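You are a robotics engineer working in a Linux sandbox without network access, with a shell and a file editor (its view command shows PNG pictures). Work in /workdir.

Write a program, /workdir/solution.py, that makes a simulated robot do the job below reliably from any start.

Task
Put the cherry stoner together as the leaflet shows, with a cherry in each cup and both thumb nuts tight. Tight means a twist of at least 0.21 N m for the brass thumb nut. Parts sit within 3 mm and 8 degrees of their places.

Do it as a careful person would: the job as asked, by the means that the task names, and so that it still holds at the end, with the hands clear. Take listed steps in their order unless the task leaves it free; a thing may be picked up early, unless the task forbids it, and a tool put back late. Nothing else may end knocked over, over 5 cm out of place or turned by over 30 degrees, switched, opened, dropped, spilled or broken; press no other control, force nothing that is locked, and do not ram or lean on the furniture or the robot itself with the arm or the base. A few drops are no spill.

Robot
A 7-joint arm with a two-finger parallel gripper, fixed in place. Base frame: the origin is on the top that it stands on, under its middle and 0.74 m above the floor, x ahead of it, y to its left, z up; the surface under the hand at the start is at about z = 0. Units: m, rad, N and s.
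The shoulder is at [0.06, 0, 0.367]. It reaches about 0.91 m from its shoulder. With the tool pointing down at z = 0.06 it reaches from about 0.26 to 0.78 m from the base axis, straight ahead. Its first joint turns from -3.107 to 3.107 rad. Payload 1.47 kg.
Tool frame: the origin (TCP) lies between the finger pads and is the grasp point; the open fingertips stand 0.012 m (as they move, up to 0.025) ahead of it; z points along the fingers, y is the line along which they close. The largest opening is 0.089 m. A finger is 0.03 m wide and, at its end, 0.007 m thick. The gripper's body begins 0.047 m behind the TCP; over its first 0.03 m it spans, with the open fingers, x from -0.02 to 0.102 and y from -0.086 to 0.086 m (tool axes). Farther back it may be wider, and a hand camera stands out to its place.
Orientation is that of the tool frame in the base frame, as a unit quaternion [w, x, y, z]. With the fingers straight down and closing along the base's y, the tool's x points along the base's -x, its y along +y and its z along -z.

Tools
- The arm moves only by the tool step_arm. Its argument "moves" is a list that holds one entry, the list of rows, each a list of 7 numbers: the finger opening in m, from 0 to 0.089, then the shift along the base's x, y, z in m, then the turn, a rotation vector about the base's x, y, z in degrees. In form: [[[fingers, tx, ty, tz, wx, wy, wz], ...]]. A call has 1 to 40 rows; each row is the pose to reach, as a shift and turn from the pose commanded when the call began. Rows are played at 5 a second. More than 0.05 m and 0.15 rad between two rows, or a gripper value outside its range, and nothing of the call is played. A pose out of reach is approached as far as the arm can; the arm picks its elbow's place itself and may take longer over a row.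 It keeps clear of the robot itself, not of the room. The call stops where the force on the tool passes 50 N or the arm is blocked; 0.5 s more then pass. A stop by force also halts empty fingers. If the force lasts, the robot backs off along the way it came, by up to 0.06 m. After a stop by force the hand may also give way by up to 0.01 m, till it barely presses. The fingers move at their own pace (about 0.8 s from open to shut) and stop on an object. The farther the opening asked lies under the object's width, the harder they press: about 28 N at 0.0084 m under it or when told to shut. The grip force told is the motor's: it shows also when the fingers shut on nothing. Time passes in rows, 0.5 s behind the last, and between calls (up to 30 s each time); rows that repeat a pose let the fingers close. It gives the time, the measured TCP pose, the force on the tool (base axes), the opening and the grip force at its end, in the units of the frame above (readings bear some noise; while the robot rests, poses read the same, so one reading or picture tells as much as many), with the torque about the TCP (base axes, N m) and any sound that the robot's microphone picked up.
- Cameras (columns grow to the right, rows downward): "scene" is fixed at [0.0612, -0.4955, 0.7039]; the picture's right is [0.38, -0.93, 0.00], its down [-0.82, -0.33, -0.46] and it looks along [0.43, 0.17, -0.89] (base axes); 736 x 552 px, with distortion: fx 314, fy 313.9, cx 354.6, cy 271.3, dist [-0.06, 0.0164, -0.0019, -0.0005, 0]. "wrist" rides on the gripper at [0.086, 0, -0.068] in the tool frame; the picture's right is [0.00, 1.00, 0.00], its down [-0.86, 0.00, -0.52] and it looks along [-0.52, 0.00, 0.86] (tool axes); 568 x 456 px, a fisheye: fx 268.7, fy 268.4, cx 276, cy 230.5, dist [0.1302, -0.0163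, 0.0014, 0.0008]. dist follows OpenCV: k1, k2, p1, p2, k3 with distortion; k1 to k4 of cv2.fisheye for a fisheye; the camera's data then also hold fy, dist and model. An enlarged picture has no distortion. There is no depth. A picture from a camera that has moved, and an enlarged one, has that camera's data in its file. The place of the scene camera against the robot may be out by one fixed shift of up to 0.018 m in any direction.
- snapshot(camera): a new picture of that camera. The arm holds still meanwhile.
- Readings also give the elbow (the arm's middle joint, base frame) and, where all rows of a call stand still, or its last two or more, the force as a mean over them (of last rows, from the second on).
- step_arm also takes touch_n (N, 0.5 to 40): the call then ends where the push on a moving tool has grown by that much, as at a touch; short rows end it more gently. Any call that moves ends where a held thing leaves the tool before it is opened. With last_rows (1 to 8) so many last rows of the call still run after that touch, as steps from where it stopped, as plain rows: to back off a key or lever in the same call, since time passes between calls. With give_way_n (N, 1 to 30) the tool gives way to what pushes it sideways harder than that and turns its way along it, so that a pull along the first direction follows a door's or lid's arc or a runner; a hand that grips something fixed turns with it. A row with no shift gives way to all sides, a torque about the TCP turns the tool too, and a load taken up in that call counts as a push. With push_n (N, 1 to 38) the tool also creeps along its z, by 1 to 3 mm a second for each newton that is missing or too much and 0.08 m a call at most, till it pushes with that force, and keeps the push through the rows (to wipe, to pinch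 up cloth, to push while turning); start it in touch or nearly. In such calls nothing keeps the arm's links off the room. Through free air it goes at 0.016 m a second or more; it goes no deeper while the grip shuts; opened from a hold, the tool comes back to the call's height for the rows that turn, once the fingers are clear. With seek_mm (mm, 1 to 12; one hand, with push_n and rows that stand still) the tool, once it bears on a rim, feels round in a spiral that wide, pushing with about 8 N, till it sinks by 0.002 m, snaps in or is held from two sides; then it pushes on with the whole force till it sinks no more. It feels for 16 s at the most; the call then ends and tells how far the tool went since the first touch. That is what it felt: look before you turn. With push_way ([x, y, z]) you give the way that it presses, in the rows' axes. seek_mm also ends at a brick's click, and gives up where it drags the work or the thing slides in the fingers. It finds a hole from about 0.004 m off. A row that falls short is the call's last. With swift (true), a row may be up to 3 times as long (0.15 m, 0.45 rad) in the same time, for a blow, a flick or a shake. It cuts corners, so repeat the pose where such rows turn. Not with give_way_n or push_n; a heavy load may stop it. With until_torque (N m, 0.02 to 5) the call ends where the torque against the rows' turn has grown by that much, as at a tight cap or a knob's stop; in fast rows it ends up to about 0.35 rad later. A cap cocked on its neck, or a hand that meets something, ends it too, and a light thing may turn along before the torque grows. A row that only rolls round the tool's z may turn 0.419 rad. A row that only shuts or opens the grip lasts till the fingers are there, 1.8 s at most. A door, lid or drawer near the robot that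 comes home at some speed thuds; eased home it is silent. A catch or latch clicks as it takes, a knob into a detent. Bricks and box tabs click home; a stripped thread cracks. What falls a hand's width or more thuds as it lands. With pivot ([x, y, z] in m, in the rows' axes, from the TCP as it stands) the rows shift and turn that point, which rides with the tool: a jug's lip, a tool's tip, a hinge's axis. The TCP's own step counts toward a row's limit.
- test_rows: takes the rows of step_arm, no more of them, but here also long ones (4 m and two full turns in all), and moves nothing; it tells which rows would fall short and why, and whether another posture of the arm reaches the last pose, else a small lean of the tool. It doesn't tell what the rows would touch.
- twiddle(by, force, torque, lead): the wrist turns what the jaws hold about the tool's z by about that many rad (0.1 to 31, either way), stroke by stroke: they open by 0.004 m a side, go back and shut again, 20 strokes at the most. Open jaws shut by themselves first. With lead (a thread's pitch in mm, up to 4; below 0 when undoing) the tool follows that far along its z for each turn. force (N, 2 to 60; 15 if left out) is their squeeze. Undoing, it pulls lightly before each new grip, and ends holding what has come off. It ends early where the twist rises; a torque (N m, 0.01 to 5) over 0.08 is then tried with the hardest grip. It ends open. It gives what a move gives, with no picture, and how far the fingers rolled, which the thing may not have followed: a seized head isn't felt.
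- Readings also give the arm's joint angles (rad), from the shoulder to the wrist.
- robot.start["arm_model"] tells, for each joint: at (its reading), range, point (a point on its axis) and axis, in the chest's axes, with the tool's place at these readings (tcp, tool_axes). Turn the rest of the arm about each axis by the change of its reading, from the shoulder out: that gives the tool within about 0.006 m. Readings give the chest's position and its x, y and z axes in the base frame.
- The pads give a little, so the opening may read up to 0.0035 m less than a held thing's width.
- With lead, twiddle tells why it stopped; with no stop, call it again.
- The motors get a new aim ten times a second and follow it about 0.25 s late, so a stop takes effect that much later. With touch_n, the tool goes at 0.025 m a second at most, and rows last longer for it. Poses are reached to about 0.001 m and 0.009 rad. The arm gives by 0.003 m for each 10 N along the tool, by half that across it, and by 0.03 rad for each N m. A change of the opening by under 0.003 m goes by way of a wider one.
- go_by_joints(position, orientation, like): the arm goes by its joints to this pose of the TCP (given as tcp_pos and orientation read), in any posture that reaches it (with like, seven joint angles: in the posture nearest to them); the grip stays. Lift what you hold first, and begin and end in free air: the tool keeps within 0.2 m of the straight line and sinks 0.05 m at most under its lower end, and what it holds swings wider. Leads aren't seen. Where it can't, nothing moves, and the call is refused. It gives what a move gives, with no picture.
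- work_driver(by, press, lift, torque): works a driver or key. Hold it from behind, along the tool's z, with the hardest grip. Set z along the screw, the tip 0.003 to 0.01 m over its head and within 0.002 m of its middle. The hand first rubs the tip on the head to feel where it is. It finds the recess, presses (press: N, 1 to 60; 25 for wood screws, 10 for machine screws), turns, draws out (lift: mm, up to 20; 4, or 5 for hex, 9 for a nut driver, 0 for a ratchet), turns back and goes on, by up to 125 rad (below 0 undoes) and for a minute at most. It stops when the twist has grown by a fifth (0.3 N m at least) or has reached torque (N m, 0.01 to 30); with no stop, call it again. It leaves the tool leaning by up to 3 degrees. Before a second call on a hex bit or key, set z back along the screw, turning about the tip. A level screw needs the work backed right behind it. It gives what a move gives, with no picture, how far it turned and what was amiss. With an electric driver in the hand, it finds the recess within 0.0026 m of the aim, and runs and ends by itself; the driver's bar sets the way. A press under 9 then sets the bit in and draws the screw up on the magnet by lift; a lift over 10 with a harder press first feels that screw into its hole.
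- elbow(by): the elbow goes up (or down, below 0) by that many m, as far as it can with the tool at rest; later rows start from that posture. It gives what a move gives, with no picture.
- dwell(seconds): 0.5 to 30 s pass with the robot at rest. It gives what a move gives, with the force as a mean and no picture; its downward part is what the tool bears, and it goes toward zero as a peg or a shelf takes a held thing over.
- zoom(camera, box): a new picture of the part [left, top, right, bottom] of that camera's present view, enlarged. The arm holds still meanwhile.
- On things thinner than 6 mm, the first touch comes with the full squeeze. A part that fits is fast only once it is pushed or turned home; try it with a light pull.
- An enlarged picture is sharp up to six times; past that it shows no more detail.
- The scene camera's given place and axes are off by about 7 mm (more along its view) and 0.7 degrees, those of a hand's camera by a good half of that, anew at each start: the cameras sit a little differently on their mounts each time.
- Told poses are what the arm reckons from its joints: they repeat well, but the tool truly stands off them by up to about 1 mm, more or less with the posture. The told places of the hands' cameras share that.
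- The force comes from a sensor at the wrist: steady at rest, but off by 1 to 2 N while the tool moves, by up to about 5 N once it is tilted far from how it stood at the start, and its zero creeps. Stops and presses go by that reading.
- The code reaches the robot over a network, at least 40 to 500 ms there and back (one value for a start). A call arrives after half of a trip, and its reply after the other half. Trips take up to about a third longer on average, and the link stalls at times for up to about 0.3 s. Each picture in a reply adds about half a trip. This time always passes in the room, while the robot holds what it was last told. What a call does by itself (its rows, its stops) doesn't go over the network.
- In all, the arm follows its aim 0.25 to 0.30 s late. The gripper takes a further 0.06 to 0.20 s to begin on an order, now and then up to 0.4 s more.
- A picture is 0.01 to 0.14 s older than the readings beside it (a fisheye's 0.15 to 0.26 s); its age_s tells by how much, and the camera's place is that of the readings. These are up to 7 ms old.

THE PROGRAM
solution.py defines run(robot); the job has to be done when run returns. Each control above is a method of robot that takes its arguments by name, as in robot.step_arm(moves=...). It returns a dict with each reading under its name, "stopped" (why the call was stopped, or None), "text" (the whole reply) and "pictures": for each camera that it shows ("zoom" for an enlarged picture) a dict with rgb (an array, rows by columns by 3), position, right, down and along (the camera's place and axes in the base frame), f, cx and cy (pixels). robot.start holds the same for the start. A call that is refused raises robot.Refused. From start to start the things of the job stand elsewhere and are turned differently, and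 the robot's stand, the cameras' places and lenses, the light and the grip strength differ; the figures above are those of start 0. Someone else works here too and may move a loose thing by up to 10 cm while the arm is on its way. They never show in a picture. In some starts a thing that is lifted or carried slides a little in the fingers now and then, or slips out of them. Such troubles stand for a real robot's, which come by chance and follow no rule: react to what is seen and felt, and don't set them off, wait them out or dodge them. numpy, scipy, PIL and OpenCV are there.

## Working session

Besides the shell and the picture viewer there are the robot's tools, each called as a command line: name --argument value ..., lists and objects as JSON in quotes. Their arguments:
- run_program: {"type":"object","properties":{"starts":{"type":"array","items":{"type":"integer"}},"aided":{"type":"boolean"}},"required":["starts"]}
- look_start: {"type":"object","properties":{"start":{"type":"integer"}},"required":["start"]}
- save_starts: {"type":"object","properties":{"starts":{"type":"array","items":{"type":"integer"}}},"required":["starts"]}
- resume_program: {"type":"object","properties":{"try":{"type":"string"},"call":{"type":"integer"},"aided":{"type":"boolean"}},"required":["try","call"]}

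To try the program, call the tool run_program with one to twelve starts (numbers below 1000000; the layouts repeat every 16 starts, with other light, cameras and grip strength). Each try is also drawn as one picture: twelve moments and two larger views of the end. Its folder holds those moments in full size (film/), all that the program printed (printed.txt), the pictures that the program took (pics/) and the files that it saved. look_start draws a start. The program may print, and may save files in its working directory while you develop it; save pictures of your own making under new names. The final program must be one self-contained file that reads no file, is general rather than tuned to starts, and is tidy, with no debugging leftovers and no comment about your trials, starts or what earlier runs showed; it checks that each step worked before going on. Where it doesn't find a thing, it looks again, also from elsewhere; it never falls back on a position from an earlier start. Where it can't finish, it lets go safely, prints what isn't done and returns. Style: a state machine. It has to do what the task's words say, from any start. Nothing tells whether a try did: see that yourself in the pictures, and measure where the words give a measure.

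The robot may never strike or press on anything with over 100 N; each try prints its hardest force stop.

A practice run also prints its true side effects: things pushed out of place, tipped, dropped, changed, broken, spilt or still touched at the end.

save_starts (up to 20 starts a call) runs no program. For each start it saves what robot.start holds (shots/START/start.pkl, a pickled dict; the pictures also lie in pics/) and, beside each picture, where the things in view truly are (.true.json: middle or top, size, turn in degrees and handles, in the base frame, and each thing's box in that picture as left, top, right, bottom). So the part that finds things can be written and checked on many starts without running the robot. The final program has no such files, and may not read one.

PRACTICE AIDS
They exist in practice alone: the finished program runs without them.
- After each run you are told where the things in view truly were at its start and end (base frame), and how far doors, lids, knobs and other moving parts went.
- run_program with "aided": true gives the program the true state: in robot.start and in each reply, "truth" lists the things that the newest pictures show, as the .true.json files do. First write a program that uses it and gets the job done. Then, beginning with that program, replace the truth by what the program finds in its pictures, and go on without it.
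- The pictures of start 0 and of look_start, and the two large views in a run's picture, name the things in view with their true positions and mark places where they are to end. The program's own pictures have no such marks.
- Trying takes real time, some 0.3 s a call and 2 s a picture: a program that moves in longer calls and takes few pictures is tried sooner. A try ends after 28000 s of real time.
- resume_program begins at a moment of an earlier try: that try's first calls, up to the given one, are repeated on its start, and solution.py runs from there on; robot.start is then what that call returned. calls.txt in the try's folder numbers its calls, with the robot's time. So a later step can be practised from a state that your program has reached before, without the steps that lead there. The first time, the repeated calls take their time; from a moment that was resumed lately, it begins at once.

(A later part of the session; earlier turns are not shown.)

```bash
cd /workdir && ls && wc -l src/*.py && cat tools/build.py && cat src/y_debug.py
```

```text
pics
runs
shots
solution.py
src
start0
tools
viz
  335 src/a_geom.py
  202 src/b_view.py
  157 src/c_find.py
  178 src/d_arm.py
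  243 src/e_scene.py
  192 src/f_plan.py
  419 src/g_machine.py
   49 src/y_debug.py
 1775 total
"""build.py [final] [parts=abcd] [extra files]: concatenates src into solution.py"""
import sys,glob
args=sys.argv[1:]; final='final' in args; parts=[a[6:] for a in args if a.startswith('parts=')]
files=[f for f in sorted(glob.glob('/workdir/src/*.py')) if not parts or f.split('/')[-1][0] in parts[0]]+[a for a in args if a.endswith('.py')]
text=''.join(open(f).read() for f in files)
if final: text=''.join(l for l in text.splitlines(True) if not l.rstrip().endswith('#D'))
compile(text,'s','exec'); open('/workdir/solution.py','w').write(text); print(len(text.splitlines()),'lines')
class Debug:  #D
    def __init__(self): self.n, self.truth, self.t, self.file = 0, {}, 0, None  #D
    def picture(self, view, reply, arm):  #D
        view.n = self.n; self.n += 1; self.t = arm.reply['t']  #D
        os.makedirs('views', exist_ok=True)  #D
        p = {k: v for k, v in reply['pictures']['zoom'].items() if k != 'rgb'}  #D
        pickle.dump(dict(p=p, tcp=view.tool[:3, 3], gap=arm.gap, truth=reply.get('truth'), t=self.t, error=arm.camera.error, colour=arm.camera.table_colour, joints=arm.joints), open(f'views/{view.n:03d}.pkl', 'wb'))  #D
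        self.last_truth = reply.get('truth') or []  #D
    def log(self, *a):  #D
        self.file = self.file or open('log.txt', 'w')  #D
        print(f'[{self.t:.0f}s v{self.n - 1}]', *[np.round(x, 4).tolist() if isinstance(x, (np.ndarray, float)) else x for x in a], file=self.file, flush=True)  #D
    def begin(self, robot):  #D
        self.robot = robot = Traced(robot)  #D
        if 'arm_model' in robot.start: pickle.dump(dict(robot.start), open('start.pkl', 'wb')); return robot  #D
        import base64, io, zlib  #D
        u = pickle.Unpickler(io.BytesIO(zlib.decompress(base64.b64decode(RESUME))))  #D
        u.persistent_load = lambda k: robot if k == 'robot' else SHAPES[k[6:]] if k.startswith('shape ') else globals()[k]  #D
        job, name, robot.n = u.load()  #D
        job.find_base = getattr(job, name); job.run()  #D
    def state(self, job, state):  #D
        self.log('>', state.__name__, job.thing and job.thing.kind, job.slot is not None, 'call', self.robot.n)  #D
        os.makedirs('states', exist_ok=True); job.__dict__.pop('find_base', None)  #D
        job.arm.camera.lens = {k: v for k, v in job.arm.camera.lens.items() if k != 'rgb'}  #D
        job.arm.reply = {k: v for k, v in job.arm.reply.items() if k not in ('pictures', 'truth')}  #D
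        if state.__name__ in ('plan', 'grasp', 'release', 'lift'): return  #D
        ids = {id(self.robot): 'robot', **{id(v): 'shape ' + k for k, v in SHAPES.items()}, **{id(v): k for k, v in globals().items() if isinstance(v, type) and v.__module__ == __name__}}  #D
        with open(f'states/{self.robot.n:04d}_{state.__name__}.pkl', 'wb') as f:  #D
            p = pickle.Pickler(f); p.persistent_id = lambda o: ids.get(id(o)); p.dump((job, state.__name__, self.robot.n))  #D
class Traced:  #D
    def __init__(self, robot): self.r, self.n, self.f, self.start, self.Refused = robot, 0, open('trace.txt', 'w'), robot.start, robot.Refused  #D
    def __getattr__(self, name):  #D
        def call(**k):  #D
            self.n += 1; m = k.get('moves', [[]])[0]  #D
            head = f"{self.n} {name} {len(m) or ''} {np.round(np.array(m[-1]) * ([1e3] * 4 + [1] * 3), 1).tolist() if m else ''} { {a: b for a, b in k.items() if a != 'moves'} or ''}"  #D
            try: r = getattr(self.r, name)(**k)  #D
            except self.Refused as e: print(head, 'REFUSED', e, file=self.f, flush=True); raise  #D
            if 'tcp_pos' in r: DEBUG.t = r['t']; head += f" -> {r['t']:.0f}s {np.round(np.array(r['tcp_pos']) * 1e3, 1).tolist()} F{r['force']} T{r['torque']} gap {r['finger_gap'] * 1e3:.1f} {r['gripper_force']}N {r.get('stopped') or ''} {r.get('sound') or r.get('sounds') or ''}"  #D
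            extra = [l for l in r.get('text', '').splitlines() if any(w in l for w in ('sound', 'heard', 'fall short', 'fell short'))]  #D
            print(head.replace(', ', ','), *extra[:2], file=self.f, flush=True); return r  #D
        return call  #D
DEBUG = Debug()  #D
NAMES = {'white stone tub': 'tub', 'white cup plate': 'plate', 'ripe cherry': 'cherry', 'clear splash guard': 'guard', 'red punch head': 'head', 'coil spring': 'spring', 'brass thumb nut': 'nut', 'shallow cherry dish': 'dish', 'peg board': 'board'}  #D
def _error(thing):  #D
    c = apply(thing.frame, thing.shape.bounds.mean(0) * (0, 0, 1)) + (thing.kind == 'head') * thing.frame[:3, 2] * 0.001  #D
    T = [t for t in getattr(DEBUG, 'last_truth', []) if NAMES.get(t['name']) == thing.kind]  #D
    if not T: return ''  #D
    t = min(T, key=lambda t: np.linalg.norm(t['centre'] - c))  #D
    return f"ERR{np.round((c - t['centre']) * 1e3, 1).tolist()} lean {np.degrees(lean_of(thing.frame)):.1f}/{t.get('tilt')}" + (f" yaw {(np.degrees(yaw_of(thing.frame)) - t['yaw'] + 90) % 180 - 90:.1f}" if thing.kind in OUTLINES else '')  #D
DEBUG.error = _error  #D
```

```bash
cd /workdir && cat src/g_machine.py
```

```text
# ---------------------------------------------------------------- the job

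class Slot:
    """A part's place on the base and how the part goes in, all in mm.

    It is lowered from hover above its place and let go at release above it, or at most short above that.
    ridge is the height of the rim round a pocket.
    """

    def __init__(self, kind, place, hover, release=0.0, short=3.0, ridge=0.0):
        self.kind, self.place, self.filled = kind, pose(np.array(place) * MM), None
        self.hover, self.release, self.short, self.ridge = hover * MM, release * MM, short * MM, ridge * MM


def leaflet_steps():
    posts = [POST_X * side for side in SIDES]
    return [Slot("tub", (0, 0, 10), hover=22, short=4, ridge=7.5), Slot("plate", (0, 0, 46), hover=105),
            *(Slot("cherry", (x, y, 62.3), hover=24, release=4.5) for x, y in CUPS),
            Slot("guard", (0, 0, 52), hover=30, short=4, ridge=6),
            *(Slot("spring", (x, 0, 94.9), hover=82, short=12) for x in posts),
            Slot("head", (0, 0, 83.5), hover=32),
            *(Slot("nut", (x, 0, 135), hover=15, release=8) for x in posts)]


SNUG_TWIST, TIGHT_TWIST = 0.07, 0.3
CHERRY_OPENINGS, CHERRY_MOST_SQUEEZE = np.array([20.3, 18.3, 16.8]) * MM, 8.0
MOST_SETBACKS = 30


class Assembly:
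    """The state machine. Each state is a method that returns the next state; a Setback leads to recover."""

    def __init__(self, robot):
        self.arm = Arm(robot)
        self.scene, self.slots = Scene(self.arm), leaflet_steps()
        self.thing = self.slot = self.grip = self.held = self.target = self.trouble = None
        self.setbacks = self.surveys = 0

    def run(self):
        state = self.find_base
        while state:
            DEBUG.state(self, state)  #D
            try:
                state = state()
            except (Setback, self.arm.robot.Refused) as trouble:
                DEBUG.log('SETBACK', state.__name__, self.thing and self.thing.kind, str(trouble)[:160], self.arm.tool[:3, 3])  #D
                self.setbacks, self.trouble = self.setbacks + 1, str(trouble)
                state = self.recover if self.setbacks < MOST_SETBACKS and self.scene.base else self.give_up

    # ---- getting to know the table

    def find_base(self):
        arm, scene, ahead = self.arm, self.scene, bearing_of(self.arm.tool[:3, 3])
        for bearing in ahead + np.array([0, 0.6, -0.6, 1.2, -1.2]):
            middle, views = around(0.47, bearing, 0), []
            for side in SIDES:
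                scene.move_to(aimed(middle, bearing, 0.05, 0.5) @ pose((0, 0.06 * side, 0)))
                views.append(arm.picture((106, 0, 446, 340)))
            arm.camera.table_colour = np.median([view.image.reshape(-1, 3) for view in views], (0, 1))
            for merit, frame in candidates(Chart(views, middle, 0.4), "base")[:3]:
                base = Thing("base", frame)
                share, base.frame = best_fit(base, [frame], views, (), 6 * MM, False)
                if merit > 0.4 and share > LEAST_SHARE["base"]:
                    scene.base = base
                    scene.fixed.append(base)
                    return self.calibrate
        raise Setback("the stoner's base was not found")

    def calibrate(self):
        """Sees the base from several sides, which gives both its place and the camera's seat on the hand."""
        arm, base, views = self.arm, self.scene.base, []
        base.frame = flat(*base.position[:2], 0, yaw_of(base.frame))
        for turn, slant, reach in ((-1.4, 0.35, 0.36), (-1.4, -0.1, 0.26), (0, 0.35, 0.3), (0, -0.15, 0.26),
                                   (1.4, -0.1, 0.26), (1.4, 0.35, 0.36), (0.4, 0, 0.45)):
            self.scene.move_to(aimed(base.position + 0.04 * UP, bearing_of(base.position) + turn, slant, reach))
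            views.append(arm.picture_of(base.cloud, 0.015))
        spread = (0.01, 0.01, 0, 0, 0, 0.05)
        share = fit_edges(base, views, spread, reaches=(24, 16, 12, 8, 6, 4, 3, 2, 2), calibrate=True)
        DEBUG.log('base', share, base.position, np.degrees(yaw_of(base.frame)), arm.camera.error * 1000)  #D
        if share < LEAST_SHARE["base"]:
            raise Setback("the base could not be measured")
        return self.survey

    def survey(self):
        self.scene.survey(wide=self.surveys % 2 == 1)
        self.surveys += 1
        return self.choose

    # ---- finding a part and taking it

    def frame_of(self, slot):
        return self.scene.base.frame @ slot.place

    def crowds_base(self, thing):
        beyond = np.abs(apply(inverse(self.scene.base.frame), thing.cloud)[:, :2]) - self.scene.base.shape.boxes[0][1, :2]
        return np.linalg.norm(np.maximum(beyond, 0), axis=1).min() < (0.028 if thing.kind in ("nut", "spring") else 0.004)

    def choose(self):
        """Takes up the leaflet's next step; a loose part that lies on the base is set aside first."""
        scene, slot = self.scene, next((slot for slot in self.slots if not slot.filled), None)
        self.arm.straighten()
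        if slot is None:
            self.slot = next((slot for slot in self.slots if slot.kind == "nut" and not slot.filled.tight), None)
            self.thing = self.slot and self.slot.filled
            return self.plan if self.slot else self.inspect
        at_hand = [thing for thing in scene.loose if thing.kind == slot.kind]
        if not at_hand or (self.surveys == 1 and not self.slots[0].filled and any(map(scene.missing, PARTS))):
            self.trouble = f"no {slot.kind} was found"
            return self.survey if self.surveys < 5 else self.give_up
        goal = self.frame_of(slot)
        wanted = min(at_hand, key=lambda thing: 0.3 * thing.setbacks + distance(thing.frame, goal)
                     - self.crowds_base(thing) - 10 * scene.on_posts(thing))
        in_the_way = [thing for thing in scene.loose
                      if thing is not wanted and thing.times_set_aside < 2 and self.crowds_base(thing)]
        in_the_way.sort(key=lambda thing: thing.setbacks - thing.cloud[:, 2].max())
        self.thing, self.slot = (in_the_way[0], None) if in_the_way and not scene.on_posts(wanted) else (wanted, slot)
        return self.locate

    def locate(self):
        scene, thing = self.scene, self.thing
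        if scene.refit(thing, scene.look_at(thing.cloud)):
            scene.tidy_clutter()
            return self.plan
        scene.loose.remove(thing)
        raise Setback(f"the {thing.kind} is not where it was seen")

    def plan(self):
        """Chooses a grip that serves to put the part in its place, else one to set it or a neighbour aside."""
        arm, scene, thing = self.arm, self.scene, self.thing
        room = Room(scene, without=[thing])
        for slot in dict.fromkeys([self.slot, None]):
            for grip in room.best_grips(thing, raised(self.frame_of(slot), slot.release) if slot else None):
                legs = Room(scene).route(arm.tool, backed(grip, 0.06), fingers(thing.kind)[0])
                if arm.can_follow(sum(legs, []) + [grip]):
                    self.grip, self.slot = grip, self.slot if scene.on_posts(thing) else slot
                    DEBUG.log('  grip', polar(grip), 'gap', room.hand_gap([grip], fingers(thing.kind)[0]), 'slot', slot is not None)  #D
                    return self.reach
                DEBUG.log('  unreachable', polar(grip))  #D
        neighbours = [other for other in scene.others(thing, 0.2) if other in scene.loose and other.times_set_aside < 2]
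        for other in sorted(neighbours, key=lambda other: other.gap_to(thing.cloud, 0.2)):
            if Room(scene, without=[thing, other]).best_grips(thing, most=1):
                self.thing, self.slot = other, None
                other.times_set_aside += 1
                return self.locate
        raise Setback(f"there is no way to grip the {thing.kind}")

    def confirm(self, view):
        """Checks that the part still lies as it was measured, and moves the grip along with a small change."""
        thing, before = self.thing, self.thing.frame
        share = fit_edges(thing, [view], spread_of(thing, 1.5 * MM, True), self.scene.others(thing), reaches=(9, 6, 4, 3))
        DEBUG.log('  confirm', share, (thing.position - before[:3, 3]) * 1000, DEBUG.error(thing))  #D
        if share < 0.8 * LEAST_SHARE[thing.kind] or distance(thing.frame, before) > 3.5 * MM:
            thing.frame = before
            if thing.setbacks % 4 < 3:
                raise Setback(f"the {thing.kind} does not lie as it did")
        self.grip = thing.frame @ inverse(before) @ self.grip

    def reach(self):
        arm, thing = self.arm, self.thing
        arm.opening = fingers(thing.kind)[0]
        self.scene.move_to(backed(self.grip, 0.06))
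        self.confirm(arm.close_up(thing.cloud))
        arm.steady_at(backed(self.grip, 0.06))
        if not arm.feel_to(self.grip, 4) and distance(arm.tool, self.grip) > 2.5 * MM:
            raise Setback(f"the hand met something on its way to the {thing.kind}")
        self.confirm(arm.close_up(thing.cloud))
        arm.steady_at(self.grip)
        return self.grasp

    def grasp(self):
        arm, thing = self.arm, self.thing
        _, width, squeezed, _ = fingers(thing.kind)
        for opening in CHERRY_OPENINGS if thing.kind == "cherry" else [squeezed]:
            arm.set_fingers(opening)
            if arm.squeeze > 1.8:
                break
        DEBUG.log('  shut', arm.gap * 1000, arm.squeeze)  #D
        if not arm.holds or abs(arm.gap - width) > 4.5 * MM or (thing.kind == "cherry" and arm.squeeze > CHERRY_MOST_SQUEEZE):
            raise Setback(f"the fingers did not close on the {thing.kind} alone")
        if thing.kind == "nut" and self.slot and self.scene.on_posts(thing):
            self.target = raised(self.frame_of(self.slot), self.slot.release)
            return self.tighten
        view = arm.close_up(thing.cloud)
        self.confirm(view)
        planned, off = inverse(self.grip) @ thing.frame, inverse(view.tool) @ self.grip
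        hold = pose(off[:3, 3] * (1, 0, 1), turn_of(off) * (0, 1, 0)) @ planned
        self.held = Held(thing, hold, Tracing(Thing(thing.kind, view.tool @ hold), view))
        if self.slot and self.scene.on_posts(thing):
            self.target = min(placings(self.held, self.frame_of(self.slot)),
                              key=lambda placing: np.linalg.norm(turn_of(placing[1] @ inverse(arm.tool))))[0]
            return self.push_home
        return self.lift

    def lift(self):
        arm = self.arm
        way = Room(self.scene, self.held).way_out(arm.tool, arm.gap)
        path = [step for a, b in zip([arm.tool] + way, way) for step in line(a, b, 5 * MM)]
        if not arm.follow(path, touch_n=14):
            if arm.holds:
                self.held = None
            raise Setback(f"the {self.thing.kind} did not come up")
        return self.carry

    # ---- putting it in

    def has_slid(self):
        """Whether the part has moved in the fingers; if so, the hold is measured anew."""
        arm, held, kind = self.arm, self.held, self.thing.kind
        if not arm.holds:
            raise Setback(f"the {kind} slipped out")
        view = arm.close_up(apply(arm.tool @ held.hold, self.thing.shape.cloud))
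        kept, slid = (Thing(kind, view.tool @ held.hold, held.tracing) for _ in range(2))
        axes, free = view.tool[:3, :3], np.r_[1, 1, 1, [kind != "cherry"] * 2, kind in OUTLINES] * MM
        kept_share = fit_edges(kept, [view], free * (0.3, 0.3, 0.3, 4, 4, 2), axes=axes, reaches=(3, 2.5, 2.5))
        search_edges(slid, [view], free * (3, 0.3, 4, 4, 60, 2), axes=axes, rounds=7, count=600)
        slid_share = fit_edges(slid, [view], free * (1, 0.3, 1, 4, 20, 2), axes=axes, reaches=(4, 3, 2.5, 2.5))
        change = inverse(view.tool) @ slid.frame
        DEBUG.log('  hold', len(held.tracing.edges[0]), kept_share, slid_share, (change - held.hold)[:3, 3] * 1000, np.degrees(turn_of(change @ inverse(held.hold))).round(1), DEBUG.error(Thing(kind, view.tool @ held.hold)), arm.gap * 1000, arm.squeeze)  #D
        if slid_share < max(kept_share + 0.25, 0.55) or held.slides > 5:
            return False
        held.hold, held.slides = change, held.slides + 1
        return True

    def seat(self):
        """The tool's pose when the part is at its target."""
        return self.target @ inverse(self.held.upright)

    def hover(self):
        return raised(self.seat(), self.slot.hover if self.slot else 0.025)

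    def targets(self, room):
        """Where the held part could go, the best first: its slot (if it has one), then free spots on the table."""
        if self.slot:
            for _, target in room.best_placings(self.held, [raised(self.frame_of(self.slot), self.slot.release)], 8):
                yield self.slot, target
        for frame in itertools.islice(room.free_spots(self.thing), 20):
            for _, target in room.best_placings(self.held, [frame], 2):
                yield None, target

    def carry(self):
        arm, room = self.arm, Room(self.scene, self.held)
        for self.slot, self.target in self.targets(room):
            legs = room.route(arm.tool, self.hover(), arm.gap)
            if arm.can_follow(sum(legs, []) + [self.seat()]):
                DEBUG.log('  seat', polar(self.seat()), 'slot', self.slot is not None, 'top', max([0] + [leg[-1][2, 3] for leg in legs]))  #D
                for leg in legs:
                    arm.travel(leg)
                if self.has_slid():
                    return self.carry
                return self.put_down if not self.slot or self.slot.kind == "cherry" else self.insert
            DEBUG.log('  unreachable', polar(self.seat()))  #D
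        raise Setback(f"there is nowhere to put the {self.thing.kind}")

    def lower(self):
        """Lowers the part till it touches; tells how far it is then over its seat."""
        arm, floor = self.arm, self.seat()[2, 3]
        beyond = -MM if self.thing.kind == "cherry" else 2 * MM
        if arm.tool[2, 3] > floor - beyond + MM:
            arm.feel_to(raised(arm.tool, floor - beyond - arm.tool[2, 3]), 4)
        DEBUG.log('  lowered', (arm.tool[:3, 3] - self.seat()[:3, 3]) * 1000, arm.reply['force'], arm.reply['torque'], (arm.stopped or '')[:60], arm.gap * 1000)  #D
        if not arm.holds:
            raise Setback(f"the {self.thing.kind} slipped out")
        return arm.tool[2, 3] - floor

    def back_up(self):
        arm = self.arm
        if not arm.feel_to(raised(arm.tool, self.hover()[2, 3] - arm.tool[2, 3]), 14) and not arm.holds:
            raise Setback(f"the {self.thing.kind} slipped out")
        return not arm.stopped

    def put_down(self):
        """Sets a part on the table, or a cherry in its cup."""
        self.arm.steady_at(self.hover())
        if self.lower() > (9 if self.thing.kind in OUTLINES else 6) * MM:
            self.back_up()
            raise Setback(f"something is in the way of the {self.thing.kind}")
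        return self.release

    def cornered(self, height, offset, tilt):
        """The tool's pose when the corner by the fingers is lowest, at height and by offset nearer to its ridges."""
        x, y = np.where(inverse(self.held.hold)[:2, 3] < 0, -1, 1)
        corner = self.thing.shape.bounds[1] * (x, y, 0)
        tipped = pose(corner + (x * offset, y * offset, height), (-0.08 * y * tilt, 0.055 * x * tilt, 0)) @ pose(-corner)
        return self.target @ tipped @ inverse(self.held.hold)

    def tip_into_pocket(self):
        """Dips one corner into the pocket, draws it to the ridges there and levels the part."""
        arm, dipped = self.arm, self.slot.ridge - 3 * MM
        arm.travel(line(arm.tool, self.cornered(self.slot.hover - 6 * MM, -2.5 * MM, 1), 3 * MM))
        arm.steady_at(self.cornered(self.slot.hover - 6 * MM, -2.5 * MM, 1))
        if not arm.feel_to(self.cornered(dipped, -2.5 * MM, 1), 4) and distance(arm.tool, self.cornered(dipped, -2.5 * MM, 1)) > 2 * MM:
            return np.inf
        arm.follow([self.cornered(dipped, offset * MM, 1) for offset in (-1.5, -0.6, 0.2, 0.8, 0.8)]
                   + [self.cornered(dipped, 0.8 * MM, tilt) for tilt in np.linspace(0.85, 0, 7)]
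                   + [self.cornered(dipped - MM, 0.2 * MM, 0)], touch_n=12)
        DEBUG.log('  tipped', (arm.tool[:3, 3] - self.seat()[:3, 3]) * 1000, arm.reply['force'], arm.reply['torque'], (arm.stopped or '')[:60])  #D
        return np.inf if arm.stopped else self.lower()

    def slide_down_posts(self):
        """Lowers the part, and feels for the way on wherever it catches; tells how far it stays over its seat."""
        short = self.lower()
        for _ in range(3):
            if short <= self.slot.short:
                break
            self.arm.seek(7)
            DEBUG.log('  seek', (self.arm.tool[:3, 3] - self.seat()[:3, 3]) * 1000, (self.arm.stopped or '')[:90])  #D
            short, before = self.lower(), short
            if short > before - MM:
                break
        return short

    def insert(self):
        for _ in range(3):
            self.arm.steady_at(self.hover())
            if (self.tip_into_pocket() if self.slot.ridge else self.slide_down_posts()) <= self.slot.short:
                return self.tighten if self.slot.kind == "nut" else self.release
            if not self.back_up():
                return self.release
            if self.has_slid():
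                return self.carry
        raise Setback(f"the {self.thing.kind} does not go in")

    def push_home(self):
        """Levels a part that hangs on the posts and works it down."""
        arm = self.arm
        arm.follow(line(arm.tool, raised(self.seat(), arm.tool[2, 3] - self.seat()[2, 3] + 2 * MM), MM), touch_n=14)
        return self.release if self.slide_down_posts() <= self.slot.short or not self.back_up() else self.insert

    def run_down(self, twist):
        """Screws the nut down to a twist; tells how far the fingers rolled, or None if it never stood fast."""
        total = 0.0
        for _ in range(6):
            rolled, fast = self.arm.twiddle(25, twist)
            DEBUG.log('  twiddle', twist, rolled, self.arm.stopped, (self.arm.tool[:3, 3] - self.target[:3, 3]) * 1000, np.array(self.arm.joints))  #D
            total += rolled
            if fast:
                return total
        return None

    def tighten(self):
        """A nut that is tightened alone levers the far end of the stack up, so the first one is left a little slack."""
        nut = self.thing
        other = next((slot.filled for slot in self.slots if slot.kind == "nut" and slot is not self.slot), None)
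        rolled = self.run_down(TIGHT_TWIST if other else SNUG_TWIST)
        if rolled is not None and other:
            nut.tight = self.run_down(TIGHT_TWIST) is not None
            other.tight = other.tight and rolled < 0.7
        elif rolled is not None:
            self.arm.twiddle(-4.5, TIGHT_TWIST)
            DEBUG.log('  twiddle back', self.arm.reply.get('fingers rolled'), self.arm.stopped, self.arm.gap)  #D
        return self.release

    def release(self):
        arm, thing = self.arm, self.thing
        arm.set_fingers(fingers(thing.kind)[3])
        thing.frame, self.held = raised(self.target, -self.slot.release if self.slot else 0), None
        arm.travel(line(arm.tool, raised(arm.tool, 0.03), 0.008))
        if self.slot:
            return self.check
        thing.times_set_aside += 1
        return self.choose

    def check(self):
        scene, thing, slot = self.scene, self.thing, self.slot
        right = scene.sits(thing, thing.frame, scene.look_at(thing.cloud))
        scene.loose, scene.placed = ([other for other in things if other is not thing] for things in (scene.loose, scene.placed))
        (scene.placed if right else scene.loose).append(thing)
        slot.filled = thing if right else None
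        if not right:
            raise Setback(f"the {thing.kind} does not sit right")
        return self.choose

    # ---- setbacks and the end

    def recover(self):
        """Gets the hand clear, and looks again for the part if it is no longer where it was."""
        arm, scene, thing = self.arm, self.scene, self.thing
        if thing is None:
            return self.calibrate if not self.surveys else self.choose
        thing.setbacks += 1
        if self.held and arm.holds:
            self.slot = None
            return self.carry
        if self.held:
            thing.frame, self.held = arm.tool @ self.held.hold, None
            scene.loose.remove(thing)
        arm.set_fingers(max(arm.opening, fingers(thing.kind)[3]))
        if arm.tool[2, 3] < 0.2:
            arm.feel_to(backed(arm.tool, 0.05), 14)
        if thing not in scene.loose + scene.placed:
            scene.search_near(thing.position)
        return self.choose

    def inspect(self):
        views = self.scene.look_at(self.scene.base.cloud)
        astray = [slot.kind for slot in self.slots[-3:] if not self.scene.sits(slot.filled, self.frame_of(slot), views)]
        print("Not sure of: " + ", ".join(astray) if astray else "The stoner is put together and both nuts are tight.")
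        return None

    def give_up(self):
        """Puts down what is held, draws the hand back and tells what is left."""
        arm = self.arm
        with contextlib.suppress(Setback, arm.robot.Refused):
            if self.held and arm.holds:
                arm.feel_to(raised(arm.tool, -arm.tool[2, 3]), 3)
            if arm.holds:
                arm.set_fingers(fingers(self.thing.kind)[3])
            arm.feel_to(raised(arm.tool, max(0.02, 0.25 - arm.tool[2, 3])), 14)
        left = [slot.kind for slot in self.slots if not slot.filled or (slot.kind == "nut" and not slot.filled.tight)]
        print(f"Stopped, since {self.trouble}. Not done:", ", ".join(left))
        return None


def run(robot):
    robot = DEBUG.begin(robot)  #D
    if robot is None: return  #D
    Assembly(robot).run()
```

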